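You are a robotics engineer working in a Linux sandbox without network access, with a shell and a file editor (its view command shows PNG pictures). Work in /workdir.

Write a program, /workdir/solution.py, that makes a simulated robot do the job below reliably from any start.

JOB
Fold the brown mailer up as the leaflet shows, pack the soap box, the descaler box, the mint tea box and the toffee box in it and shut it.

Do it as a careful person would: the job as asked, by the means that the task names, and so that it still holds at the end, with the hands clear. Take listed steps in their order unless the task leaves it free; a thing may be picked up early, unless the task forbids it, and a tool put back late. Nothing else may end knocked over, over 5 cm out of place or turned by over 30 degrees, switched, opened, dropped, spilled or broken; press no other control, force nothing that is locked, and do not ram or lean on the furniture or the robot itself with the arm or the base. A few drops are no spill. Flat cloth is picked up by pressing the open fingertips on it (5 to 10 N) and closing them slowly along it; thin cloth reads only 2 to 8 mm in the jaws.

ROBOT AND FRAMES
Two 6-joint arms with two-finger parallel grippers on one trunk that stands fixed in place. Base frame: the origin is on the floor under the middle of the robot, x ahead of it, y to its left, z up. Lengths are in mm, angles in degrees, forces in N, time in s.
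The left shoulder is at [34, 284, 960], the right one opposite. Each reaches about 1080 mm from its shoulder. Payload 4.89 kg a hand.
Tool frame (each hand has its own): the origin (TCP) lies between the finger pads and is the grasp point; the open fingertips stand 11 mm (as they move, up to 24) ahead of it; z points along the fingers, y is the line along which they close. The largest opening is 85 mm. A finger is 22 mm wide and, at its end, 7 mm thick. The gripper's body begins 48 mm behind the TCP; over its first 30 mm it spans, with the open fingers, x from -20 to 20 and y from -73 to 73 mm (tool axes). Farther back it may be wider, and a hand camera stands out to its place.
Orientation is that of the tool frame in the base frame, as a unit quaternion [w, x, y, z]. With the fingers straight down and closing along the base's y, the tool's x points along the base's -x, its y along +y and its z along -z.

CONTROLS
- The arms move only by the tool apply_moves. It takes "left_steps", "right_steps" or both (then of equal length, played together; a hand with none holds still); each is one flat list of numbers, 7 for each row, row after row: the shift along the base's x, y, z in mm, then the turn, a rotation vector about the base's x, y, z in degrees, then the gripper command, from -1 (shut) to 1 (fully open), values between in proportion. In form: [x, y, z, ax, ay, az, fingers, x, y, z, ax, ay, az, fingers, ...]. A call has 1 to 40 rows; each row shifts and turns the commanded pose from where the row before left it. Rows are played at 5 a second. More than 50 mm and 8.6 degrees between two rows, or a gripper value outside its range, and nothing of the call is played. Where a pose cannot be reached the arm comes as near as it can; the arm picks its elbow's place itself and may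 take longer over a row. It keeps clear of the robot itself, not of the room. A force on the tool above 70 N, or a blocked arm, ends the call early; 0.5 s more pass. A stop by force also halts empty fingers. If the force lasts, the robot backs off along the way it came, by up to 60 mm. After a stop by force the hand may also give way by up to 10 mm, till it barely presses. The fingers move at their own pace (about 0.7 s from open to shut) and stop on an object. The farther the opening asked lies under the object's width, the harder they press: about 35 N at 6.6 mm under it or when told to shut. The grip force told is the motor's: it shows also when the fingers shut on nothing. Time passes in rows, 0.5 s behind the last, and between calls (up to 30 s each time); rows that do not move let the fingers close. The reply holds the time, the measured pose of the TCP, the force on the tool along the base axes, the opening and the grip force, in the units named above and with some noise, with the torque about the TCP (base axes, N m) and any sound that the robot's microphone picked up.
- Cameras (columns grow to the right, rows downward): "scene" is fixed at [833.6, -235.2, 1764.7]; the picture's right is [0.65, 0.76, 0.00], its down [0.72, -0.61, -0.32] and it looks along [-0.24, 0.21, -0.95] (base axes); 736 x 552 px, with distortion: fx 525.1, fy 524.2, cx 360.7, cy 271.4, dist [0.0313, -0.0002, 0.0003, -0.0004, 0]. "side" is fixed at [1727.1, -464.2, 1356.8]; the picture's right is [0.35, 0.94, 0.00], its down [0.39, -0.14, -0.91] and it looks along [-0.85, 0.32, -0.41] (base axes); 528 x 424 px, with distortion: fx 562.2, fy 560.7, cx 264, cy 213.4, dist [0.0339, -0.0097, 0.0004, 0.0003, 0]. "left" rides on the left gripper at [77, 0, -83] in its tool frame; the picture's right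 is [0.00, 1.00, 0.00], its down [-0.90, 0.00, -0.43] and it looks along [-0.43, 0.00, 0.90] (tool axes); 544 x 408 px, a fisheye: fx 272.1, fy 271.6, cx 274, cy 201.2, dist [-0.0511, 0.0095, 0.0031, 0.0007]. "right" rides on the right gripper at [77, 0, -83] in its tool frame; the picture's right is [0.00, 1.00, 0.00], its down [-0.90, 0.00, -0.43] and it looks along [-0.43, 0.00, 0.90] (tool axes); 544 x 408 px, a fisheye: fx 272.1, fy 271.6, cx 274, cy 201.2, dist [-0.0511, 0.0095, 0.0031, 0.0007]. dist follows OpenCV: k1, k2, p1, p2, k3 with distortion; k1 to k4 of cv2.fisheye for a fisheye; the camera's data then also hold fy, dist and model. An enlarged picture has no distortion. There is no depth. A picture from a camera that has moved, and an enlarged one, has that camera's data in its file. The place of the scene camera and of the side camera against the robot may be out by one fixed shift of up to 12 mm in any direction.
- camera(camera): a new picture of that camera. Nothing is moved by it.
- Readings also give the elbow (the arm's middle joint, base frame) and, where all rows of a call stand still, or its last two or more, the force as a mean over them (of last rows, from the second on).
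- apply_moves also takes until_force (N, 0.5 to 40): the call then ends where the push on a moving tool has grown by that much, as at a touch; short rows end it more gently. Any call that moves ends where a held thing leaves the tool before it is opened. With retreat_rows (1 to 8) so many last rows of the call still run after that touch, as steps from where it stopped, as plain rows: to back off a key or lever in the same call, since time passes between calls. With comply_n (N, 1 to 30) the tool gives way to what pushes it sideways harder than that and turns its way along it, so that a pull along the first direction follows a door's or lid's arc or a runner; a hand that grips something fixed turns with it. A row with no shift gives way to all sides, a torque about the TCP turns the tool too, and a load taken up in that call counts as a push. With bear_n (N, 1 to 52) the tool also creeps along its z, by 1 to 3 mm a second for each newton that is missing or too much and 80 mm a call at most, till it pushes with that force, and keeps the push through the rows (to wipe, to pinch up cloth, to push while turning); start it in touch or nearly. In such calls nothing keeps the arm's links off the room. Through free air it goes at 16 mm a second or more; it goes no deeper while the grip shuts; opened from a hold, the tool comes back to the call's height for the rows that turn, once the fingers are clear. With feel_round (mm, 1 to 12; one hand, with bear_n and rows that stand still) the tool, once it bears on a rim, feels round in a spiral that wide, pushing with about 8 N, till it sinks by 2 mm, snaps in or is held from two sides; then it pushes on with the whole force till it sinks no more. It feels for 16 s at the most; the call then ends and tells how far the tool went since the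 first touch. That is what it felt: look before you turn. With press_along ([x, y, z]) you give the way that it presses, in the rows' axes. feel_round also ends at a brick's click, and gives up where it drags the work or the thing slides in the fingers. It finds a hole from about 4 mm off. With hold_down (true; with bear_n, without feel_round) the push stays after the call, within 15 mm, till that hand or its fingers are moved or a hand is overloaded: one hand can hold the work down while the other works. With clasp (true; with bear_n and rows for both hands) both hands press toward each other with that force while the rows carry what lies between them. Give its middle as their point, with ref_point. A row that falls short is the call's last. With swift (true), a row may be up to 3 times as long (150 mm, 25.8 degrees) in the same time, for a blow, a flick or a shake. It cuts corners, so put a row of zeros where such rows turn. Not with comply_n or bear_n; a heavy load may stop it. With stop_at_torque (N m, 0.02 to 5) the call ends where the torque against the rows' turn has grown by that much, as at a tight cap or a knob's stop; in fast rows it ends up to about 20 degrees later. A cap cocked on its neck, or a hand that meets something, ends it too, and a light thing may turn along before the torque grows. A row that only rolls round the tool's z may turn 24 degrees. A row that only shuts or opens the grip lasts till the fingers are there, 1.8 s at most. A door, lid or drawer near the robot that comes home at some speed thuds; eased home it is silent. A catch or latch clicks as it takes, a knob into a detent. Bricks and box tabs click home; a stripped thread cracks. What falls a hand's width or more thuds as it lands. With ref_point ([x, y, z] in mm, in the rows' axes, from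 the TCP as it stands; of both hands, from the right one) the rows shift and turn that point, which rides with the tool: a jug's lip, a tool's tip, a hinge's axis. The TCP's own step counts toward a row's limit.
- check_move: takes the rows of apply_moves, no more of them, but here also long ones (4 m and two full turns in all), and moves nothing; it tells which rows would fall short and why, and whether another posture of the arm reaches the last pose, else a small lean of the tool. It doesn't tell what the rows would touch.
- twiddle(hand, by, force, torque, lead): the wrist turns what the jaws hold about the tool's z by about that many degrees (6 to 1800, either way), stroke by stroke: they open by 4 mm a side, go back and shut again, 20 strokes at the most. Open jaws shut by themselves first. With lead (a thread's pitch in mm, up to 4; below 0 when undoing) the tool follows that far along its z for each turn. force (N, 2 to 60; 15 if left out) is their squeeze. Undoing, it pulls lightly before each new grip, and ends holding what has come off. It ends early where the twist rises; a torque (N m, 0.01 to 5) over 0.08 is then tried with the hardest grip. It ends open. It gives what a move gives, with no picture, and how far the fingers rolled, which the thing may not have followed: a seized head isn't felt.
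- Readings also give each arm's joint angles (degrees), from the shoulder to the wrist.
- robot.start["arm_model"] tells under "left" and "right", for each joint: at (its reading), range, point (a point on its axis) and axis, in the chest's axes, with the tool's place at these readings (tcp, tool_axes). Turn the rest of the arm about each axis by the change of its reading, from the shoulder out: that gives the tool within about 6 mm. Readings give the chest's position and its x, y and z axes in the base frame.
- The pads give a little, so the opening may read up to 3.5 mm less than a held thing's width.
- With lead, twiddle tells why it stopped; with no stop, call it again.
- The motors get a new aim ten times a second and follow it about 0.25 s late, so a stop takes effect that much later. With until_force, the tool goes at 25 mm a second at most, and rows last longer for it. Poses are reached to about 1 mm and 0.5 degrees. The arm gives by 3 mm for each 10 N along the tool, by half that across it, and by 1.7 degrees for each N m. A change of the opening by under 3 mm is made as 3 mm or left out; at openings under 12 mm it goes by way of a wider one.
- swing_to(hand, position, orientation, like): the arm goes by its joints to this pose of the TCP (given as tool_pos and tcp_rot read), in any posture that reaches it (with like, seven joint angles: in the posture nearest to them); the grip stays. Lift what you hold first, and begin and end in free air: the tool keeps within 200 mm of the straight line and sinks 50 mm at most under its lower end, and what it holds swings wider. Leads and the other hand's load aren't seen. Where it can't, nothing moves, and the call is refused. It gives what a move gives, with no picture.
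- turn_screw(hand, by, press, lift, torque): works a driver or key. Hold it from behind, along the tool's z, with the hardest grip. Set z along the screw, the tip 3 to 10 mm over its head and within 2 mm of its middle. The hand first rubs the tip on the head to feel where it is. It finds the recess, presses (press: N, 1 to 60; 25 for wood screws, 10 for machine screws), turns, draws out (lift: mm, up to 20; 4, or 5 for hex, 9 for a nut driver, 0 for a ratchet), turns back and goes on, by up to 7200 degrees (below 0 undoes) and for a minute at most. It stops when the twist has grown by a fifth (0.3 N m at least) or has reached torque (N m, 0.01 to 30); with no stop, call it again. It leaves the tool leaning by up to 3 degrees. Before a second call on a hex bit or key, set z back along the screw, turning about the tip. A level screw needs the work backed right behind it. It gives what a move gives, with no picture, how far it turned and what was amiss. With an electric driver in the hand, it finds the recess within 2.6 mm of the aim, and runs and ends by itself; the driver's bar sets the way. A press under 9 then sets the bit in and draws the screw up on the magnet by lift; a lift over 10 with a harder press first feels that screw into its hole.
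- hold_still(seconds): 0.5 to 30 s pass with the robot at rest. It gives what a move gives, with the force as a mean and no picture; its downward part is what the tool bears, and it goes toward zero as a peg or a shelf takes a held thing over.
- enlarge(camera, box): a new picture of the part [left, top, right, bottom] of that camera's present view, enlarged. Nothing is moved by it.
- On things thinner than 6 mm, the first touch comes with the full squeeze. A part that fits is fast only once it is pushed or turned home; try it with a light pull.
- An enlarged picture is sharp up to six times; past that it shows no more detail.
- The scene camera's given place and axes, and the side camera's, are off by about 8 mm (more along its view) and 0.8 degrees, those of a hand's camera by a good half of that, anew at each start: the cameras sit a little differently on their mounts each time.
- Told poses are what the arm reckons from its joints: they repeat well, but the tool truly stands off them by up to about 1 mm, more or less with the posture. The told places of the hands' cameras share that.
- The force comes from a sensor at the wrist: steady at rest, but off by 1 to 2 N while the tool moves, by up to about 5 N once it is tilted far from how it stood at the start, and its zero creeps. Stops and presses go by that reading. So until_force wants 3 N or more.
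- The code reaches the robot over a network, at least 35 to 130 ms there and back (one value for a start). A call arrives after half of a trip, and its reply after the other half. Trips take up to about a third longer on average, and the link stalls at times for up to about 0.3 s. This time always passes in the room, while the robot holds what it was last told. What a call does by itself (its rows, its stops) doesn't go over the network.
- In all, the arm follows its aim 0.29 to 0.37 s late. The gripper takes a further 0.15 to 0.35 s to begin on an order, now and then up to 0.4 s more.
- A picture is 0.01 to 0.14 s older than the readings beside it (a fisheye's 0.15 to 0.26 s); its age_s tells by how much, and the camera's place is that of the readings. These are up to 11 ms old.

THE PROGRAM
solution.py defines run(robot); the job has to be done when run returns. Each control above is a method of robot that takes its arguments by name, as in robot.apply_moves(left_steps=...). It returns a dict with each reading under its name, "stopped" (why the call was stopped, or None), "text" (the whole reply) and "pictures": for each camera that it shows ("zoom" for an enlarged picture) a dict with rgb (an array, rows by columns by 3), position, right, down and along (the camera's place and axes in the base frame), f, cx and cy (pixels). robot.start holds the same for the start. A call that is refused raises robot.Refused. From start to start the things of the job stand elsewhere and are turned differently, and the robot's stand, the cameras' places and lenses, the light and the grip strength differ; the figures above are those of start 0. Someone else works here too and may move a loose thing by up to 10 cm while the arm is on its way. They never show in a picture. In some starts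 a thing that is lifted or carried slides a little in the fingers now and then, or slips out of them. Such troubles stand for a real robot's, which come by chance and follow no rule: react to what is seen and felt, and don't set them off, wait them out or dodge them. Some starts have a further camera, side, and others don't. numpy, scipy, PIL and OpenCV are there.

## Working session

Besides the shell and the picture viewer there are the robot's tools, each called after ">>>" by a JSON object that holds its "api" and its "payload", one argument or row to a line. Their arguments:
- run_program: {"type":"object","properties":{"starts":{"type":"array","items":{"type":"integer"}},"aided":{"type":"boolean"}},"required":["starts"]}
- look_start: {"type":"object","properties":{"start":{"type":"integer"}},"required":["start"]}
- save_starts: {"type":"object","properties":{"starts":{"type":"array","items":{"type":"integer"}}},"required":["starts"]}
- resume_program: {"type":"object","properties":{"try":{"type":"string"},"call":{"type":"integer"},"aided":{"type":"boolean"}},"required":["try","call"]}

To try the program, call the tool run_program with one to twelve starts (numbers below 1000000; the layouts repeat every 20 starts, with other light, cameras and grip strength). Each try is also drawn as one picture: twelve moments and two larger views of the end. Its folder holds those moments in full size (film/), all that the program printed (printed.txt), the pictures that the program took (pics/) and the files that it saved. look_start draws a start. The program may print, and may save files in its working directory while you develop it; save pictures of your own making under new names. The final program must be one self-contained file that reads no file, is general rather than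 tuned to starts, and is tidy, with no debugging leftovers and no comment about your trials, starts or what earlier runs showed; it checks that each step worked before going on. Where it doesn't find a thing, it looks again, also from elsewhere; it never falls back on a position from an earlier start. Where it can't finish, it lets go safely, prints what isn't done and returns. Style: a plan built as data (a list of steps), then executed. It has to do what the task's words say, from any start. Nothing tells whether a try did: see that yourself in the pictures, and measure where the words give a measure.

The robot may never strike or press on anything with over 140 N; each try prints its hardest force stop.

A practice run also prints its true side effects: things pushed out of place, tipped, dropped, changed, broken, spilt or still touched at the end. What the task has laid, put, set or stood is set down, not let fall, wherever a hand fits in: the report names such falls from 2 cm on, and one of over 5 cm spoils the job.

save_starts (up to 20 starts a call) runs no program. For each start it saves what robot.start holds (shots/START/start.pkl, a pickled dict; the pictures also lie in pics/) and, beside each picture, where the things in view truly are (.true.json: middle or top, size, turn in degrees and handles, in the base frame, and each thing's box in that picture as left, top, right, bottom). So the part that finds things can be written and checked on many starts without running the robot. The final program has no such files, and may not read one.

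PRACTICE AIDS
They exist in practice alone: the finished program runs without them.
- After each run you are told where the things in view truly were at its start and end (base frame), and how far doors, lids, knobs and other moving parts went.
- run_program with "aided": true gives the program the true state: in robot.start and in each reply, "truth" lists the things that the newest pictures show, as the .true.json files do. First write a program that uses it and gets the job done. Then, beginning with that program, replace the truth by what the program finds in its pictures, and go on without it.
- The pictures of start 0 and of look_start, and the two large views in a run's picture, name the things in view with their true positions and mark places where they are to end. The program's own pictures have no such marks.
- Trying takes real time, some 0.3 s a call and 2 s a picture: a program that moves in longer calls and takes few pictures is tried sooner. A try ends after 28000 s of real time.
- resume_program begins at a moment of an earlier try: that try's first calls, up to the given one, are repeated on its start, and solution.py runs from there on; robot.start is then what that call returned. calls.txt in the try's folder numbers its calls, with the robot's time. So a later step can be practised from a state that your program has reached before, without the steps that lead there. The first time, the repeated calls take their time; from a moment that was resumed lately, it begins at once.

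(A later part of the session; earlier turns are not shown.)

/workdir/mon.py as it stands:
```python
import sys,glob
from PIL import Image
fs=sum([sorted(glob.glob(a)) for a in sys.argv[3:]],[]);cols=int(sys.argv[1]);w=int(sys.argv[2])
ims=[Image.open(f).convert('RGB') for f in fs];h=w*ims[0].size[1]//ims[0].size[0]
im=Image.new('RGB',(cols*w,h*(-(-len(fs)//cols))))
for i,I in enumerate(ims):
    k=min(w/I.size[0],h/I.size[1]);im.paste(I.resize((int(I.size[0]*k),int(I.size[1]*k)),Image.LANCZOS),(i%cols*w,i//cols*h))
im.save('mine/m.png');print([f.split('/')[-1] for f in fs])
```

```bash
cd /workdir && wc -l core.py body.py arms.py things.py see.py job.py push.py boxes.py fold.py shut.py plan.py && cat things.py fold.py plan.py
```

```text
  105 core.py
   57 body.py
  136 arms.py
  127 things.py
  262 see.py
  127 job.py
  112 push.py
  204 boxes.py
  212 fold.py
  105 shut.py
   78 plan.py
 1525 total


# ---------------------------------------------------------------- the things of the job

# The mailer's frame: origin under the middle of its base, x to its right, y toward its lid.
SIDE = {-1: 'left', 1: 'right'}
HALF = 1.5      # half the card's thickness

# A colour is log(red / green) and log(green / blue), less those of the grey table.
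BROWN, PINK, BLUE, GREEN, YELLOW = (0.19, 0.26), (0.31, -0.07), (-0.34, -0.33), (-0.41, 0.36), (0.21, 0.94)
WHITE = (0, 0)
BOXES = {'soap box': ((68, 42, 18), PINK), 'descaler box': ((70, 40, 17), BLUE),
         'mint tea box': ((70, 44, 18), GREEN), 'toffee box': ((66, 40, 17), YELLOW)}


def rectangle(x0, x1, y0, y1):
    return [(x0, y0), (x1, y0), (x1, y1), (x0, y1)]


def prism(outline, z0, z1):
    return np.array([(x, y, z) for z in (z0, z1) for x, y in outline], float)


def cutting_pattern():
    """Each panel of the flat mailer: its parent, a point of its crease, the way out from the crease, its corners."""
    ear = [(94.8, 62), (145, 62), (148.8, 66), (148.8, 101.5), (124, 115), (94.8, 117.3)]
    wing = [(87.2, 122.7), (95, 124), (105, 129), (114, 137), (122, 146), (130, 157), (138.4, 171),
            (138.4, 209.5), (87.2, 227.5)]
    tuck = [(82.3, 234.7), (82.3, 266), (80.5, 275), (75.5, 283), (68, 288), (59, 289.7)]
    panels = {
        'base': (None, (0, 0), (0, 1), rectangle(-98.1, 98.1, -59, 59)),
        'front wall': ('base', (0, -59), (0, -1), rectangle(-94.8, 94.8, -119.1, -59)),
        'back wall': ('base', (0, 59), (0, 1), rectangle(-94.8, 94.8, 59, 120)),
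        'lid': ('back wall', (0, 120), (0, 1), rectangle(-87.2, 87.2, 120, 234.7)),
        'tuck flap': ('lid', (0, 234.7), (0, 1), tuck + [(-x, y) for x, y in tuck[::-1]])}
    for s, side in SIDE.items():
        for name, parent, crease, outline in (
                ('front ear', 'front wall', 94.8, [(x, -y) for x, y in ear]),
                ('back ear', 'back wall', 94.8, ear),
                ('lid wing', 'lid', 87.2, wing),
                ('outer wall', 'base', 98.1, rectangle(98.1, 159.2, -60.3, 60.3)),
                ('wall top', side + ' outer wall', 159.2, rectangle(159.2, 166, -56, 56)),
                ('inner wall', side + ' wall top', 166, [(166, -55.7), (223.8, -53), (223.8, 53), (166, 55.7)]),
                ('front tab', side + ' inner wall', 223.8, rectangle(223.8, 226.8, -42, -20)),
                ('back tab', side + ' inner wall', 223.8, rectangle(223.8, 226.8, 20, 42))):
            panels[side + ' ' + name] = (parent, (s * crease, 0), (s, 0), [(s * x, y) for x, y in outline])
    return {name: (*panel[:3], prism(panel[3], -HALF, HALF)) for name, panel in panels.items()}


PANELS = cutting_pattern()
TRAY = {'front wall': 90, 'back wall': 90}


def placing(panel, folds):
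    """Rotation and shift that take a panel from the flat pattern to its place at these crease angles."""
    parent, crease, out, _ = PANELS[panel]
    if parent is None:
        return np.eye(3), np.array([0, 0, HALF])
    axes, shift = placing(parent, folds)
    bend, pivot = turn(np.array([out[1], -out[0], 0]) * folds.get(panel, 0)), np.array([*crease, 0])
    return axes @ bend, shift + axes @ (pivot - bend @ pivot)


def panel_corners(panel, folds):
    axes, shift = placing(panel, folds)
    return PANELS[panel][3] @ axes.T + shift


class Thing:
    """Convex solids of one colour. The state holds their place and, for the mailer, its crease angles."""

    def __init__(self, name, colour, shape, yaws, inset=-20):
        self.name, self.colour, self.shape = name, colour, shape
        self.yaws, self.inset = yaws, inset     # how it may be turned, and how near to the table's edge it may stand
        self.state, self.lost = {}, False

    @property
    def place(self):
        return np.array([self.state[key] for key in ('x', 'y', 'yaw')])

    @place.setter
    def place(self, place):
        self.state.update(zip(('x', 'y', 'yaw'), place))

    def solids(self, state, table):
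        frame = Frame([state['x'], state['y'], table.level + state.get('z', 0)], state['yaw'])
        return [frame.out(solid) for solid in self.shape(state)]


def new_mailer():
    return Thing('mailer', BROWN, lambda folds: [panel_corners(panel, folds) for panel in PANELS], range(-180, 180, 5))


def new_box(name):
    (length, width, height), colour = BOXES[name]
    block = prism(rectangle(-length / 2, length / 2, -width / 2, width / 2), 0, height)
    return Thing(name, colour, lambda state: [block], range(-180, 180, 12))


LEAFLET = np.array([(-210, -96, 0), (210, -96, 0), (-210, 52, 265), (210, 52, 265)], float)


def new_leaflet():
    return Thing('leaflet', WHITE, lambda state: [LEAFLET], range(-30, 31, 3), 100)


TABLE_SIZE = 860, 700
CELL = 4    # the plan of the table is a grid of cells this wide
GRID = np.stack(np.meshgrid(np.arange(100., 1300, CELL), np.arange(-620., 720, CELL), indexing='ij'), -1)


class Table:
    """The table's top. Until it is measured, it is taken as a strip at the usual height before the robot."""

    def __init__(self):
        self.level, self.measured = 740, False
        self.near, self.far, self.right, self.left = 350, 1000, -170, 120

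    def frame(self, place=(0, 0, 0)):
        return Frame([place[0], place[1], self.level], place[2])

    def points(self, plan):
        return np.concatenate([plan, np.full((*np.shape(plan)[:-1], 1), self.level)], -1)

    def inside(self, plan):
        """How far these points lie within the edges."""
        return np.minimum(plan - (self.near, self.right), (self.far, self.left) - plan).min(-1)


# ---------------------------------------------------------------- holding the mailer

def aside(s):
    """Where the hand of side s waits and watches."""
    return to(210 * s, -30, 130, 270 + 65 * s, (10 * s, 0), 0)


def press_down(job, x, y, lean, jaws=0, force=30, cameras=CAMERAS):
    """The left hand holds the flat card down on the table at this point."""
    arms, over = job.arms, to(x, y, 110, 180, (-lean, 0), jaws)
    arms.travel({'left': over}, 60)
    job.check_unmoved(cameras)
    arms.go('left', raised(over, -50), to(z=18))
    arms.feel('left', 22, 5, 5)
    arms.bear('left', force)
    job.locate(cameras)
    if np.linalg.norm(arms.tip('left') - (x, y, 3)) > 10:
        raise Failed('the left hand has missed the card')


def hold_front_wall(job, s):
    """The hand of side s pinches the front wall upright and, if need be, slides the mailer to its station."""
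    arms, hand, other = job.work_at(job.mailer.place), HAND_OF[s], HAND_OF[-s]
    if job.holder != hand:
        y, jaws = (-59, 30) if job.holder else (-66, 44)
        over = to(62 * s, y, 130, 270 + 90 * s, (12 * s, 0), jaws)
        arms.travel({HAND_OF[side]: aside(side) for side in SIDE if HAND_OF[side] != job.holder})
        if not job.holder:
            job.locate()
            arms.move({other: [aside(-s)], hand: [aside(s), over]})
            job.locate()
        arms.go(hand, over, to(z=34))
        arms.go(hand, to(y=-59, jaws=20), to(jaws=0), rest=4, pace=10)
        if not 1 < arms.opening(hand) < 8:
            raise Failed('the front wall is not in the jaws')
        release_front_wall(job)
        job.holder = hand
        job.expect({'front wall': 90})
        job.locate()
    if (np.abs(job.mailer.place - job.station()) > (10, 7, 3)).any():
        there = job.table.frame(job.station())
        arms.move({each: [arms.frame.pose_into(there.pose_out(arms.pose(each)))] for each in HANDS}, pace=12)
        job.mailer.place = job.station()
        job.locate()
    return arms


def release_front_wall(job):
    for s, hand in HAND_OF.items():
        if job.holder == hand:
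            job.work_at(job.mailer.place).jaws(hand, 24)
            job.holder = None
            job.arms.travel({hand: aside(s)})


def check_folds(job, angles, carried=None):
    """Checks that the panels, or the one that they carry along, no longer show best where they lay unfolded."""
    job.expect(angles)
    frame = job.locate().frame
    for panel, angle in angles.items():
        folded, flat = [np.max([plainness(job.eyes.views['scene'], frame, carried or panel, {**job.mailer.state, panel: a})
                                for a in range(middle - 12, middle + 13, 3)]) for middle in (angle, 0)]
        if folded < 0.6 * flat:
            job.expect({panel: 0})
            raise Failed('the %s has not stayed folded' % panel)


# ---------------------------------------------------------------- folding the tray
# Card springs back by nearly half, so each crease is bent far past square and held there for a while.

def behind(panel, folds, x, y, az, lean, gap=0):
    """The pose at which the shut fingertips touch a panel's outer face at the pattern's point x, y."""
    axes, shift = placing(panel, folds)
    tool = tool_axes(to(az=az, lean=lean))
    push = axes[:, 2] @ tool
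    corner = np.array([11, 7, 0]) * np.tanh(5 * push)
    depth = max(11 * abs(push[0]) + 7 * abs(push[1]), 7.5 * abs(push[0]) + 13 * abs(push[1]) - 6.5 * push[2])
    point = shift + axes @ [x, y, -HALF - gap - depth + corner @ push]
    return to(*point - tool @ corner, az, lean, 0)


def fold_front_wall(job):
    """The right fingers come up under the end of the wall that juts out over the table's edge."""
    def push(a, out=48):
        lean = np.interp(a, (90, 130), (15, 0)), np.interp(a, (40, 120), (-30, -12))
        return behind('front wall', {'front wall': a}, np.interp(a, (30, 110), (80, 45)), -59 - out, 270, lean)
    slide_to_edge(job)
    arms = job.work_at(job.mailer.place)
    arms.travel({'right': to(80, -150, 110, 270, (15, -30), 0)})
    press_down(job, -10, 22, 25)
    arms.go('right', to(80, -150, 60), to(z=-14), to(y=-122))
    arms.go('right', *[push(a, 53) for a in (10, 30, 50)], *map(push, (70, 90, 110, 125, 138, 150)), pace=10, rest=35)
    arms.go('right', *map(push, (125, 100, 75, 60)), to(z=100), pace=15)
    job.expect({'left front ear': -9, 'right front ear': -9})
    arms.travel({hand: aside(s) for s, hand in HAND_OF.items()})
    check_folds(job, {'front wall': 82})


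def under_lid(a):
    """The slanted fingers lie under the right edge of the tuck flap, with the lid raised by this angle."""
    return to(72, 70 + 186 * cos(a), 186 * sin(a) - 26, 270, (50, max(0, a - 70) / 3), 0)


def fold_back_wall(job):
    """The right fingers raise the wall by way of the lid, and then crease it from behind."""
    def push(a):
        return behind('back wall', {'back wall': a}, -30, 109, 340, (0, np.interp(a, (100, 150), (25, 10))))
    arms = hold_front_wall(job, 1)
    release_front_wall(job)
    press_down(job, -10, 22, 25)
    arms.go('right', to(170, -60, 110, 270, (20, 0)), to(130, 256, 50, lean=(50, 0)), to(z=-40))
    arms.go('right', *map(under_lid, range(-3, 70, 6)), pace=25, rest=10)
    arms.go('right', *map(under_lid, range(63, 26, -6)), pace=25)
    job.expect({'back wall': 26, 'lid': 0, 'tuck flap': 0})
    press_down(job, -185, 0, 15, 85, 40, ['scene', 'left'])
    arms.go('right', *map(under_lid, range(27, 125, 6)), pace=25, rest=5)
    arms.go('right', *map(under_lid, range(117, 40, -6)), pace=25)
    arms.go('right', to(y=240, z=80, lean=(30, 10)), to(-30, 220, 50, 340, (0, 18)), to(y=170, z=30, lean=(0, 25)))
    job.expect({'back wall': 84, 'left back ear': -8, 'right back ear': -8})
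    arms.go('right', to(y=115, z=42), *map(push, (90, 110, 125, 138, 147, 154)), pace=10, rest=35)
    arms.go('right', *map(push, (138, 125, 100, 75)), to(y=130), pace=15)
    arms.go('right', to(200, 130, 60, lean=(5, 10)))
    arms.travel({hand: aside(s) for s, hand in HAND_OF.items()})
    check_folds(job, {'back wall': 84}, 'tuck flap')


# How the hand stands as it folds an ear: the ear's angles, and for these the hand's roll, its lean outward, its lean
# to the back and its height.
EAR_STANCES = {'back': ((0, 30, 60, 90, 130, 165), (90, 90, 70, 40, 0, 0), (26, 25, 23, 17, 8, 10),
                        (0, -10, -15, -16, -20, -24), (32, 28, 16, 14, 14, 14)),
               'front': ((0, 40, 90, 130), (0, 0, 0, 0), (8, 12, 14, 10), (-14, -8, -3, 3), (14, 14, 14, 14))}


def fold_ears(job, s):
    arms, hand = hold_front_wall(job, -s), HAND_OF[s]
    for wall, t in (('back', 1), ('front', -1)):
        ear, (angles, *stances) = '%s %s ear' % (SIDE[s], wall), EAR_STANCES[wall]

        def push(a, gap=0):
            roll, outward, back, height = [np.interp(a, angles, stance) for stance in stances]
            return behind(ear, {wall + ' wall': 87 - 2 * t, ear: a}, s * np.interp(a, (0, 90), (141.8, 132.8)),
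                          t * (59 + height), 270 + s * roll, (s * outward, back), gap)
        first = push(-18, 8)
        arms.go(hand, to(172 * s, None, None, first[3], first[4:6]), to(y=first[1], z=60), first)
        arms.go(hand, *map(push, range(0, 141, 20)), push(155), pace=15, rest=15)
        arms.go(hand, *map(push, (140, 115, 90, 65)), pace=20)
        arms.go(hand, to(145 * s, 15 * t), to(160 * s, 10 * t, 50, lean=(8 * s, -12)))
    arms.travel({hand: aside(s)})
    job.expect({'back wall': 79})
    check_folds(job, {'%s %s ear' % (SIDE[s], wall): 85 for wall in EAR_STANCES})


def fold_outer_wall(job, s, tilt):
    """The fingers lift the side flap by its edge. Where it lies on the table, the holding hand tips the tray first."""
    def under(a, tip=0):
        x, z = 196.2 * cos(tip) - 98.1 + 125.7 * cos(a), 196.2 * sin(tip) + 125.7 * sin(a)
        lean = np.interp(a, (5, 65), (35, 0))
        return to(s * (x - 20 * sin(lean) + 13 * cos(lean)), -31, z - 20 * cos(lean) - 13 * sin(lean),
                  270, (s * lean, lean / 3), 0)

    def tipped(tip):
        return swung(level, np.array([-98.1 * s, 0, 0]), [0, -s * tip, 0])
    arms, hand, other = hold_front_wall(job, -s), HAND_OF[s], HAND_OF[-s]
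    level, first = arms.pose(other), under(tilt - 4, tilt)
    arms.travel({hand: to(first[0] + 25 * s, first[1], 130, first[3], first[4:6], 0)})
    arms.go(other, *map(tipped, np.linspace(0, tilt, 5)), pace=12)
    arms.go(hand, to(z=first[2]), first, pace=25)
    steps = np.linspace([tilt, tilt], [45, 0], 6)
    arms.move({hand: [under(*step) for step in steps], other: [tipped(tip) for _, tip in steps]}, pace=12)
    arms.go(hand, *map(under, range(50, 91, 10)), under(94), pace=25, rest=15)
    arms.go(hand, *map(under, (80, 65, 50, 38)))
    arms.travel({hand: aside(s)})
    check_folds(job, {SIDE[s] + ' outer wall': 46}, SIDE[s] + ' inner wall')


def roll_inner_wall(job, s):
    """The inner finger rolls the wall over while the outer one backs it; a sliding pinch locks its tabs."""
    def pad_at(x, z, jaws, lean=0):
        return to(s * (x + jaws / 2 * cos(lean)), -3, z - jaws / 2 * sin(lean), 270, (s * lean, -5), jaws)
    job.inset = SUPPORTED if s > 0 else OVERHUNG
    arms, hand = hold_front_wall(job, -s), HAND_OF[s]
    # A nudge on the lid's wing stands the back wall upright, so that its ear lies low enough.
    arms.go(hand, to(185 * s, 0, 135, 270 + 90 * s, (15 * s, 0), 0), to(y=145), to(126 * s))
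    arms.go(hand, to(y=62), to(y=100), pace=15)
    arms.go(hand, to(185 * s), to(y=0), pad_at(222, 130, 0), pad_at(222, 45, 0))
    arms.go(hand, pad_at(200, 68, 0), pad_at(174, 88, 0), pad_at(143, 100, 0), pad_at(111, 104, 0), pace=20)
    arms.go(hand, pad_at(90, 100, 20, 5), pad_at(75, 90, 40), pad_at(64, 75, 50), pad_at(58, 60, 50),
            pad_at(58, 48, 46), pad_at(65, 38, 38), pace=8)
    arms.go(hand, pad_at(68, 20, 34, -3), pad_at(72, 14, 34, -7), pace=8)
    arms.go(hand, pad_at(77, 15, 28, -6), to(), pace=2)
    arms.clicks = 0
    for pinch in (7, 4):
        if arms.clicks < 2:
            arms.go(hand, pad_at(82, 17, 22, -4), to(), pad_at(86, 19, 16, -2), to(),
                    pad_at(94.7 - pinch / 2, 21, pinch), pace=2, rest=5)
            if not 5 < arms.opening(hand) < 14:
                raise Failed('the side wall is not in the jaws')
            arms.shift(hand, z=-14, pace=2)
            arms.jaws(hand, 20)
    arms.go(hand, to(z=85), to(jaws=0), rest=3)
    if not 61 < arms.feel(hand, 25) < 70:
        raise Failed('the side wall does not stand')
    arms.bear(hand, 8)
    arms.bear(hand, 25)
    arms.travel({hand: aside(s)})
    if arms.clicks < 2:
        raise Failed('the tabs have not clicked home')
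    panels = ['%s %s' % (SIDE[s], part) for part in ('outer wall', 'wall top', 'inner wall', 'front ear', 'back ear')]
    job.locked.update(panels, TRAY)
    job.expect(dict.fromkeys(job.locked, 90))


# ---------------------------------------------------------------- the plan

PLAN = [
    ('find the mailer and the table', find_table),
    ("feel the table's height", touch_table),
    ('calibrate the cameras', calibrate),
    ('find the leaflet and the boxes', survey),
    *[('put the %s ready' % name, park, name) for name in BOXES],
    ('fold the front wall up', fold_front_wall),
    ('fold the back wall up', fold_back_wall),
    ('fold the left ears in', fold_ears, -1),
    ('fold the right ears in', fold_ears, 1),
    ('fold the right outer wall up', fold_outer_wall, 1, 0),
    ('fold the left outer wall up', fold_outer_wall, -1, 25),
    ('roll the left inner wall over and lock it', roll_inner_wall, -1),
    ('roll the right inner wall over and lock it', roll_inner_wall, 1),
    *[('pack the %s' % name, pack, name) for name in BOXES],
    ("bend the lid's right wing", bend_wing, 1),
    ("bend the lid's left wing", bend_wing, -1),
    ('bend the tuck flap', bend_tuck_flap),
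    ('shut the lid', shut_lid),
    ('draw the hands back', Job.go_home),
]
ATTEMPTS = 4


def let_go(job):
    """Puts back what is carried, frees both hands and draws them back."""
    def take_back(hand):
        if laden(job, hand) and np.linalg.norm(arms.pose(hand)[:2] - job.source[:2]) > 10:
            arms.travel({hand: raised(job.source, LOW)}, 100 if job.locked else 0)

    def set_free(hand):
        if laden(job, hand):
            arms.shift(hand, z=-arms.pose(hand)[2], pace=5, until_force=5)
        if arms.opening(hand) > 1:
            arms.jaws(hand, min(arms.opening(hand) + 16, 85))
        if arms.aim[hand][2] < HOME[hand][2] - 50:
            arms.go(hand, backed(arms.pose(hand), 50), pace=15)

    def draw_back(hand):
        try:
            job.go_home(hand)
        except Failed:
            arms.go(hand, to(*arms.frame.into(HUB)))
            job.go_home(hand)

    arms = job.work_at()
    for hand, action in product(sorted(HANDS, key=lambda hand: hand == job.holder), (take_back, set_free, draw_back)):
        try:
            action(hand)
        except (Failed, arms.robot.Refused) as trouble:
            print('The %s hand could not be drawn back: %s' % (hand, trouble))
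    job.holder = job.carrier = None


def attempt(job, title, action, *arguments):
    try:
        for thing in (job.mailer, *job.boxes.values()):
            if thing.lost:
                job.seek(thing)
        action(job, *arguments)
        return True
    except (Failed, job.arms.robot.Refused) as trouble:
        print('Trying to %s: %s' % (title, trouble))
        let_go(job)
        return False


def run(robot):
    job = Job(robot)
    for number, step in enumerate(PLAN):
        if not any(attempt(job, *step) for _ in range(ATTEMPTS)):
            print('Not done: ' + '; '.join(title for title, *_ in PLAN[number:]))
            return
    print('The mailer is folded, packed and shut.')
```

```bash
cd /workdir && cat core.py arms.py job.py; ls runs/043_start60 runs/043_start60/pics | head -80
```

```text
import re
from itertools import product

import numpy as np
import cv2
from scipy.spatial.transform import Rotation

HANDS = ('left', 'right')


def sin(a):
    return np.sin(np.radians(a))


def cos(a):
    return np.cos(np.radians(a))


def unit(v):
    v = np.asarray(v, float)
    return v / np.linalg.norm(v)


def wrap(a, span=360):
    return (a + span / 2) % span - span / 2


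def turn(vector):
    """Rotation matrix of a rotation vector in degrees."""
    return cv2.Rodrigues(np.radians(np.asarray(vector, float)))[0]


def about_z(a):
    return np.array([[cos(a), -sin(a), 0], [sin(a), cos(a), 0], [0, 0, 1]])


class Failed(Exception):
    """A step did not do what it should."""


class Frame:
    """A level frame: its origin in the base frame and its turn about z."""

    def __init__(self, origin=(0, 0, 0), yaw=0):
        self.origin, self.yaw = np.array(origin, float), float(yaw)
        self.axes = about_z(yaw)

    def out(self, points):
        return np.asarray(points, float) @ self.axes.T + self.origin

    def into(self, points):
        return (np.asarray(points, float) - self.origin) @ self.axes

    def pose_out(self, p):
        return np.r_[self.out(p[:3]), p[3] + self.yaw, self.axes[:2, :2] @ p[4:6], p[6]]

    def pose_into(self, p):
        return np.r_[self.into(p[:3]), p[3] - self.yaw, p[4:6] @ self.axes[:2, :2], p[6]]


# A hand's pose is seven numbers: the point midway between the fingertips' ends, the azimuth of the
# hand camera, the lean of the hand away from upright (a level vector, in degrees) and the opening.

def to(x=None, y=None, z=None, az=None, lean=(None, None), jaws=None):
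    """A waypoint; what is left out stays as it was."""
    return np.array([x, y, z, az, *lean, jaws], float)


def finger_reach(opening):
    """How far the fingertips stand ahead of the TCP."""
    return np.sqrt(57.5 ** 2 - (opening / 2 - 5.6) ** 2) - 33.1


def tool_axes(pose):
    return turn([-pose[5], pose[4], 0]) @ about_z(pose[3]) @ np.diag([1., -1., -1.])


def tcp_of(pose):
    return pose[:3] - tool_axes(pose)[:, 2] * finger_reach(pose[6])


def pose_of(tip, axes, like):
    """The pose with these tool axes that has the opening of `like` and the azimuth nearest to its."""
    level = np.hypot(*axes[:2, 2]) + 1e-12
    lean = -axes[:2, 2] / level * np.degrees(np.arctan2(level, -axes[2, 2]))
    camera = turn([lean[1], -lean[0], 0]) @ axes[:, 0]
    return np.r_[tip, like[3] + wrap(np.degrees(np.arctan2(camera[1], camera[0])) - like[3]), lean, like[6]]


def swung(pose, pivot, vector):
    return pose_of(pivot + turn(vector) @ (pose[:3] - pivot), turn(vector) @ tool_axes(pose), pose)


def backed(pose, distance, jaws=None):
    """The pose drawn back along its fingers."""
    return np.r_[pose[:3] - distance * tool_axes(pose)[:, 2], pose[3:6], pose[6] if jaws is None else jaws]


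def raised(pose, height):
    return pose + (0, 0, height, 0, 0, 0, 0)


def row_between(a, b):
    swing = Rotation.from_matrix(tool_axes(b) @ tool_axes(a).T).as_rotvec(degrees=True)
    return np.round([*(tcp_of(b) - tcp_of(a)), *swing, b[6] / 42.5 - 1], 4).tolist()


class Arms:
    """Moves the hands through waypoints given in a frame of the caller's choice."""

    def __init__(self, robot):
        self.robot, self.reading, self.clicks = robot, robot.start, 0
        self.bodies = {hand: Body(robot.start, hand) for hand in HANDS}
        self.frame, self.obstacles, self.aim = Frame(), np.zeros((1, 4)), {}
        for hand in HANDS:
            self.aim[hand] = to(az=180, jaws=min(self.opening(hand), 85))
            self.aim[hand] = self.measured(hand)

    def measured(self, hand):
        w, x, y, z = self.reading[hand + '_tcp_rot']
        axes, aim = Rotation.from_quat([x, y, z, w]).as_matrix(), self.aim[hand]
        return pose_of(self.reading[hand + '_tool_pos'] + axes[:, 2] * finger_reach(aim[6]), axes, aim)

    def pose(self, hand):
        return self.frame.pose_into(self.aim[hand])

    def tip(self, hand):
        return self.frame.into(self.measured(hand)[:3])

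    def force(self, hand):
        return np.array(self.reading[hand + '_force']) @ self.frame.axes

    def opening(self, hand):
        return self.reading[hand + '_gripper_width']

    def shape(self):
        return np.vstack([part for hand in HANDS for part in self.bodies[hand].shape(self.measured(hand))[:2]])

    def room(self, poses, others=None):
        """By how many mm these poses are in reach and well clear of the obstacles and of the robot itself."""
        shapes, margins = {}, []
        for hand, pose in {**(others or self.aim), **poses}.items():
            arm, fingers, reach = self.bodies[hand].shape(pose)
            shapes[hand], ends = np.vstack([arm, fingers]), np.vstack([arm[-14:], fingers])
            if hand in poses:
                margins += [reach - 6, gap_between(shapes[hand], self.obstacles) - 20,
                            (ends[:, 0] - ends[:, 3]).min() - TRUNK_FRONT, gap_between(fingers, arm[:-14]) - 45,
                            np.linalg.norm(arm[-5, :2] - self.bodies[hand].foot[:2]) - SHOULDER_ROOM]
        return min(*margins, gap_between(*shapes.values()) - 20)

    def route(self, ways, pace=45, starts=None):
        """The hands' poses, row by row, that lead through their waypoints side by side."""
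        paths = {hand: [(starts or self.aim)[hand]] for hand in ways}
        for i in range(max(map(len, ways.values()))):
            ends, count = {}, 1
            for hand, way in ways.items():
                a, wish = paths[hand][-1], way[i] if i < len(way) else to()
                b = ends[hand] = self.frame.pose_out(np.where(np.isnan(wish), self.frame.pose_into(a), wish))
                swing = np.hypot(b[3] - a[3], np.linalg.norm(b[4:6] - a[4:6]))
                count = max(count, np.linalg.norm(tcp_of(b) - tcp_of(a)) / pace, swing / 7)
            for hand, path in paths.items():
                path += list(np.linspace(path[-1], ends[hand], int(np.ceil(count)) + 1)[1:])
        return {hand: path[1:] for hand, path in paths.items()}

    def free(self, hand, *way):
        """Whether the hand has room from the first of these poses through the rest, with the other hand at home."""
        def fits(poses):
            return all(self.room({hand: pose}, HOME) >= 0 for pose in poses)
        ends = [self.frame.pose_out(pose) for pose in way]
        return fits(ends) and fits(self.route({hand: way}, starts={hand: ends[0]})[hand])

    def call(self, control, **arguments):
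        self.reading = getattr(self.robot, control)(**arguments)
        self.clicks += sum(line.count('click') for line in re.findall('heard:.*', self.reading['text']))
        return self.reading

    def move(self, ways, pace=45, rest=0, **options):
        """Plays the hands' waypoints and `rest` more rows. Returns False if the robot stopped at a touch."""
        paths = self.route(ways, pace)
        least = min(self.room({hand: self.aim[hand] for hand in ways}) - 2, -15)
        if any(self.room(dict(zip(paths, row))) < least for row in zip(*paths.values())):
            raise Failed('there is no room for the arms')
        return self.play({hand: path + path[-1:] * rest for hand, path in paths.items()}, **options)

    def play(self, paths, **options):
        done, total = 0, min(map(len, paths.values()))
        while done < total:
            parts = {hand: [self.aim[hand]] + path[done:done + 40] for hand, path in paths.items()}
            steps = {hand + '_steps': [number for a, b in zip(part, part[1:]) for number in row_between(a, b)]
                     for hand, part in parts.items()}
            stopped = self.call('apply_moves', **steps, **options)['stopped']
            row = re.search(r'row (\d+)', stopped or '')
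            played = min(int(row[1]) if row else 40, total - done)
            for hand, part in parts.items():
                self.aim[hand] = part[played]
                if stopped or 'bear_n' in options or np.linalg.norm(self.force(hand)) < 2:
                    self.aim[hand] = self.measured(hand)
            if 'out of reach' in self.reading['text']:
                self.aim.update({hand: self.measured(hand) for hand in parts})
                raise Failed('a hand could not reach its place')
            if stopped and 'left the tool' in stopped:
                self.move({hand: [self.frame.pose_into(part[played])] for hand, part in parts.items()})
            elif stopped and 'until_force' in options and 'limit' not in stopped:
                return False
            elif stopped:
                raise Failed('the arm was stopped: %s' % stopped)
            done += played
        return True

    def go(self, hand, *way, **options):
        return self.move({hand: way}, **options)

    def travel(self, poses, height=130):
        """Takes the hands to their poses, crossing at this height or more, by the first way that has room."""
        def way(hand, detour):
            now, pose = self.pose(hand), poses[hand]
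            start, end = raised(now, max(height - now[2], 0)), raised(pose, max(height - pose[2], 0))
            top, hub = max(start[2], end[2]), self.frame.into(HUB)
            return [start, *([], [to(z=top), raised(end, top - end[2])], [to(*hub, end[3], (0, 0))])[detour], end, pose]

        def room(ways):
            paths = self.route(ways)
            return min(0, *[self.room(dict(zip(paths, row))) for row in zip(*paths.values())])
        self.move(max(({hand: way(hand, detour) for hand in poses} for detour in (1, 0, 2)), key=room))

    def shift(self, hand, x=0, y=0, z=0, **options):
        return self.go(hand, to(*self.pose(hand)[:3] + (x, y, z)), **options)

    def jaws(self, hand, opening):
        """Opens or shuts the fingers with the hand at rest."""
        pose = self.pose(hand)
        self.go(hand, backed(pose, finger_reach(pose[6]) - finger_reach(opening), opening))

    def feel(self, hand, depth, force=3, pace=3):
        """Lowers the hand until it touches something and gives the fingertips' height there."""
        if self.shift(hand, z=-depth, pace=pace, until_force=force):
            raise Failed('the %s hand felt nothing under it' % hand)
        return self.tip(hand)[2]

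    def bear(self, hand, force):
        self.go(hand, to(), rest=5, bear_n=force, press_along=[0, 0, -1], hold_down=True)


# ---------------------------------------------------------------- the state of the job

HAND_OF = {-1: 'left', 1: 'right'}
STATION_X = 596     # the mailer is folded this far ahead, its lid away from the robot, its right side off the table
OVERHUNG, SUPPORTED = 45, 115   # how far its middle lies within the table's edge
OVER_TRAY = to(0, 0, 130, 270, (0, -8), 85)


class Job:
    def __init__(self, robot):
        self.arms, self.table = Arms(robot), Table()
        self.eyes = Eyes(self.arms, self.table)
        self.mailer, self.leaflet = new_mailer(), new_leaflet()
        self.boxes = {name: new_box(name) for name in BOXES}
        self.holder = None      # the hand that pinches the front wall
        self.carrier = None     # the hand that holds a box
        self.source = None      # the pose in which it took the box
        self.folds = {}         # the angles at which the creases should rest
        self.locked = set()     # panels that can no longer swing
        self.inset = OVERHUNG

    def station(self):
        return np.array([STATION_X, self.table.right + self.inset, -90])

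    def work_at(self, place=(0, 0, 0)):
        """From here on the hands' waypoints are given in the frame of this place on the table."""
        self.arms.frame = self.table.frame(place)
        return self.arms

    def go_home(self, *hands):
        arms = self.work_at()
        away = [hand for hand in hands or HANDS if np.abs(arms.aim[hand] - HOME[hand]).max() > 5]
        if away:
            arms.travel({hand: arms.frame.pose_into(HOME[hand]) for hand in away})

    def spreads(self, thing):
        if thing.name in BOXES:
            return {**LOOSE, 'z': 4} if self.locked else LOOSE
        if not self.table.measured:     # the scene camera's height is not yet known
            return {**LOOSE, ('scene', 2): 12}
        return {**LOOSE, **{key: 8 for key in self.folds if key not in self.locked}}

    def find(self, thing, cameras):
        if not self.eyes.find(thing, self.eyes.look(cameras, thing), self.spreads(thing)):
            raise Failed('the %s is not to be seen as expected' % thing.name)

    def expect(self, folds):
        self.folds.update(folds)
        self.mailer.state.update(self.folds)

    def locate(self, cameras=CAMERAS):
        """Finds the mailer and makes its frame the working one. A hand that pinches the front wall knows best where that is."""
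        self.expect({})
        self.find(self.mailer, cameras)
        arms = self.work_at(self.mailer.place)
        offset = arms.tip(self.holder)[1] + 59 if self.holder else 0
        if abs(offset) > 12:
            raise Failed('the front wall has slipped from the jaws')
        self.mailer.place = *arms.frame.out([0, offset, 0])[:2], wrap(arms.frame.yaw)
        return self.work_at(self.mailer.place)

    def check_unmoved(self, cameras=CAMERAS):
        place = self.mailer.place
        self.locate(cameras)
        if np.abs(self.mailer.place - place).max() > 8:
            raise Failed('the mailer has moved')

    def seek(self, thing):
        """Looks for a thing all over the table, first from above and then with the right hand's camera."""
        self.go_home()
        self.expect({})
        posts = [to(x, self.table.right + y, 320, 180, (0, 0), 85) for y in (100, 280) for x in (400, 620, 840)]
        if self.locked and thing.name in BOXES:
            posts.insert(0, Frame([*self.mailer.place[:2], 0], self.mailer.place[2]).pose_out(OVER_TRAY))
        posts = [post for post in posts if self.arms.free('right', post)]
        views = self.eyes.look(['scene'])
        while not self.eyes.find(thing, views, self.spreads(thing), 0.55):
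            if not posts:
                raise Failed('the %s is nowhere to be seen' % thing.name)
            self.arms.travel({'right': posts.pop(0)})
            views = self.eyes.look(['right'])


def find_table(job):
    job.seek(job.mailer)
    job.eyes.measure_table(job.mailer)


def touch_table(job):
    job.go_home()
    job.eyes.look(['scene'])
    spots = GRID[(distance_from(job.eyes.bare_table() < 1) > 45) & (job.table.inside(GRID) > 50)]
    poses = (to(*spot, 25, 180, (0, 0), 0) for spot in spots[np.linalg.norm(spots - job.station()[:2], axis=1).argsort()])
    pose = next((pose for pose in poses if job.arms.free('right', raised(pose, 100), raised(pose, -25))), None)
    if pose is None:
        raise Failed('no bare spot on the table')
    job.arms.travel({'right': pose})
    job.table.level += job.arms.feel('right', 50, pace=2)
    job.work_at().go('right', to(z=100))


def calibrate(job):
    """Finds how the three cameras sit on their mounts, from views of the flat mailer."""
    arms, views = job.work_at(), []
    x, y, _ = job.table.frame(job.mailer.place).out([*BALANCE, 0])
    for pose in (to(x + 30, y - 40, 230, 180), to(x, y - 20, 200, 265), to(x - 110, y - 30, 170, 330)):
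        arms.go('right', to(lean=(0, 0), jaws=85), pose)
        views += job.eyes.look(['right'], job.mailer)
    job.go_home('right')
    views += job.eyes.look(['scene'], job.mailer)
    arms.travel({'left': to(x - 60, y, 260, 180, (0, 0), 85)})
    views += job.eyes.look(['left'], job.mailer)
    job.go_home('left')
    play = {(camera, axis): (8 if axis < 3 else 0.8) / (1 if camera == 'scene' else 2) for camera, axis in job.eyes.mounts}
    if not job.eyes.find(job.mailer, views, {**LOOSE, **play}, 0.88):
        raise Failed('the views of the mailer do not agree')


def survey(job):
    find_table(job)
    for thing in (job.leaflet, *job.boxes.values()):
        if not job.eyes.find(thing, [job.eyes.overview], share=0.4 if thing is job.leaflet else 0.6):
            job.seek(thing)
    corners = job.table.frame(job.leaflet.place).out(LEAFLET)
    job.arms.obstacles = np.vstack([balls(*ends, 3, 22) for ends in np.linspace(corners[:2], corners[2:], 17)])
runs/043_start60:
calls.txt
film
film.png
log.txt
pics
printed.txt
solution.py

runs/043_start60/pics:
282_right.json
282_right.png
284_scene.json
284_scene.png
286_left.json
286_left.png
288_left.json
288_left.png
290_left.json
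290_left.png
292_left.json
292_left.png
294_left.json
294_left.png
296_left.json
296_left.png
298_left.json
298_left.png
301_left.json
301_left.png
303_left.json
303_left.png
305_left.json
305_left.png
307_left.json
307_left.png
309_left.json
309_left.png
311_left.json
311_left.png
313_left.json
313_left.png
315_left.json
315_left.png
317_left.json
317_left.png
319_left.json
319_left.png
322_left.json
322_left.png
324_left.json
324_left.png
326_left.json
326_left.png
```

```bash
cd /workdir && cat x_c.py x_trace.py; cat runs/043_start60/log.txt | tail -50; python3 mon.py 4 480 'runs/043_start60/pics/29[0246]_left.png' 'runs/043_start60/pics/30[1579]_left.png' 'runs/043_start60/pics/31[159]_left.png' 'runs/043_start60/pics/326_left.png'
```

```text
TRACE_CAMS=['left'];ATTEMPTS=1
TRACE_TXT=lambda T:' '.join('%s=%.0f'%(ab(k)[1:],T[k]['now']) for k in T if k.startswith('left') and 'now' in T[k] and 'wing' not in k)+' bw=%.0f'%T['back wall']['now']

_call0=Arms.call
def _call(s,control,**kw):
    r=_call0(s,control,**kw)
    if control=='apply_moves':
        rb=s.robot;n=rb.n
        for cam in TRACE_CAMS:
            if cam=='zoom': rb.enlarge(camera='scene',box=TRACE_BOX)
            elif cam=='side':
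                try: rb.enlarge(camera='side',box=TRACE_SIDE)
                except Exception: pass
            else: rb.camera(camera=cam)
        T=rb.T;o=''
        for h in HANDS:
            if h+'_steps' in kw: o+=' %s tip%s F%s w%.1f g%.0f'%(h[0],fm(s.tip(h),'%.1f'),fm(s.force(h)),s.opening(h),r[h+'_gripper_force'])
        log('   T#%d'%n,o,TRACE_TXT(T))
    return r
Arms.call=_call
_call0=Arms.call
def _call(s,control,**kw):
    r=_call0(s,control,**kw)
    if control=='apply_moves':
        rb=s.robot;n=rb.n
        for cam in TRACE_CAMS:
            if cam=='zoom': rb.enlarge(camera='scene',box=TRACE_BOX)
            elif cam=='side':
                try: rb.enlarge(camera='side',box=TRACE_SIDE)
                except Exception: pass
            else: rb.camera(camera=cam)
        T=rb.T;o=''
        for h in HANDS:
            if h+'_steps' in kw: o+=' %s tip%s F%s w%.1f g%.0f'%(h[0],fm(s.tip(h),'%.1f'),fm(s.force(h)),s.opening(h),r[h+'_gripper_force'])
        log('   T#%d'%n,o,TRACE_TXT(T))
    return r
Arms.call=_call
14 roll the left inner wall over and lock it  #246 t429
   T#247  l tip(-126.4 144.6 135.0) F(0 0 0) w0.0 g25 iw=1 wt=1 bw=77
   T#249  l tip(-126.7 99.7 135.2) F(0 0 0) w0.0 g24 iw=1 wt=1 bw=85
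   T#251  l tip(-221.2 -2.4 44.3) F(-0 0 0) w0.0 g24 iw=1 wt=1 ow=45 fe=87 bw=85
   T#253  l tip(-111.5 -3.2 104.3) F(-1 0 0) w0.0 g24 iw=3 wt=4 ow=87 fe=89 be=89 bw=85
   T#255  l tip(-83.2 -2.7 37.7) F(1 0 3) w38.0 g0 iw=66 wt=69 ow=90 fe=90 be=90 bw=85
   T#257  l tip(-88.4 -2.4 16.8) F(1 -0 1) w34.0 g0 iw=87 wt=72 ow=90 fe=90 be=90 bw=85
   T#259  l tip(-91.2 -3.1 16.5) F(1 0 -0) w28.1 g1 iw=93 wt=71 ow=89 fe=90 be=89 bw=85
   T#261  l tip(-95.5 -3.0 21.3) F(-2 1 -2) w9.2 g8 iw=112 wt=68 ow=90 fe=90 be=90 bw=85
   T#263  l tip(-94.8 -2.3 13.9) F(-3 -1 13) w9.2 g8 iw=112 wt=68 ow=90 fe=90 be=90 bw=85
   T#265  l tip(-94.7 -2.2 13.8) F(1 -0 1) w20.0 g0 iw=107 wt=66 ow=90 fe=90 be=90 bw=85
   T#267  l tip(-95.3 -3.6 13.9) F(-2 0 -3) w9.2 g16 iw=118 wt=62 ow=90 fe=90 be=90 bw=85
   T#269  l tip(-95.1 -3.4 11.4) F(-5 -5 22) w9.2 g15 iw=117 wt=63 ow=90 fe=90 be=90 bw=85
   T#271  l tip(-94.8 -3.6 11.6) F(1 0 1) w20.5 g1 iw=110 wt=62 ow=90 fe=90 be=90 bw=85
   T#273  l tip(-94.7 -3.6 74.0) F(-0 -0 -0) w0.0 g24 iw=73 wt=40 ow=54 fe=87 be=82 bw=85
   T#275  l tip(-94.5 -3.7 70.3) F(-0 -1 1) w0.0 g24 iw=75 wt=41 ow=54 fe=87 be=82 bw=85
   #276 feel l 70.3 open 0.0
!! Trying to roll the left inner wall over and lock it: the side wall does not stand
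   T#277  l tip(590.4 -111.2 120.3) F(-0 -0 -0) w0.0 g24 iw=69 wt=39 ow=54 fe=87 be=82 bw=85
   T#279  l tip(359.7 559.9 327.0) F(0 0 0) w85.1 g0 iw=69 wt=39 ow=54 fe=87 be=82 bw=82
   T#281  r tip(536.6 -267.0 33.8) F(1 -0 1) w18.9 g0 iw=69 wt=39 ow=54 fe=87 be=82 bw=82
   T#283  r tip(536.0 -277.0 82.9) F(0 -1 0) w18.9 g0 iw=69 wt=39 ow=54 fe=87 be=82 bw=82
   T#285  r tip(349.6 -519.5 326.9) F(0 1 0) w84.9 g0 iw=69 wt=39 ow=54 fe=87 be=82 bw=82
!! Not done: roll the left inner wall over and lock it
END #286 t483
['290_left.png', '292_left.png', '294_left.png', '296_left.png', '301_left.png', '305_left.png', '307_left.png', '309_left.png', '311_left.png', '315_left.png', '319_left.png', '326_left.png']
```

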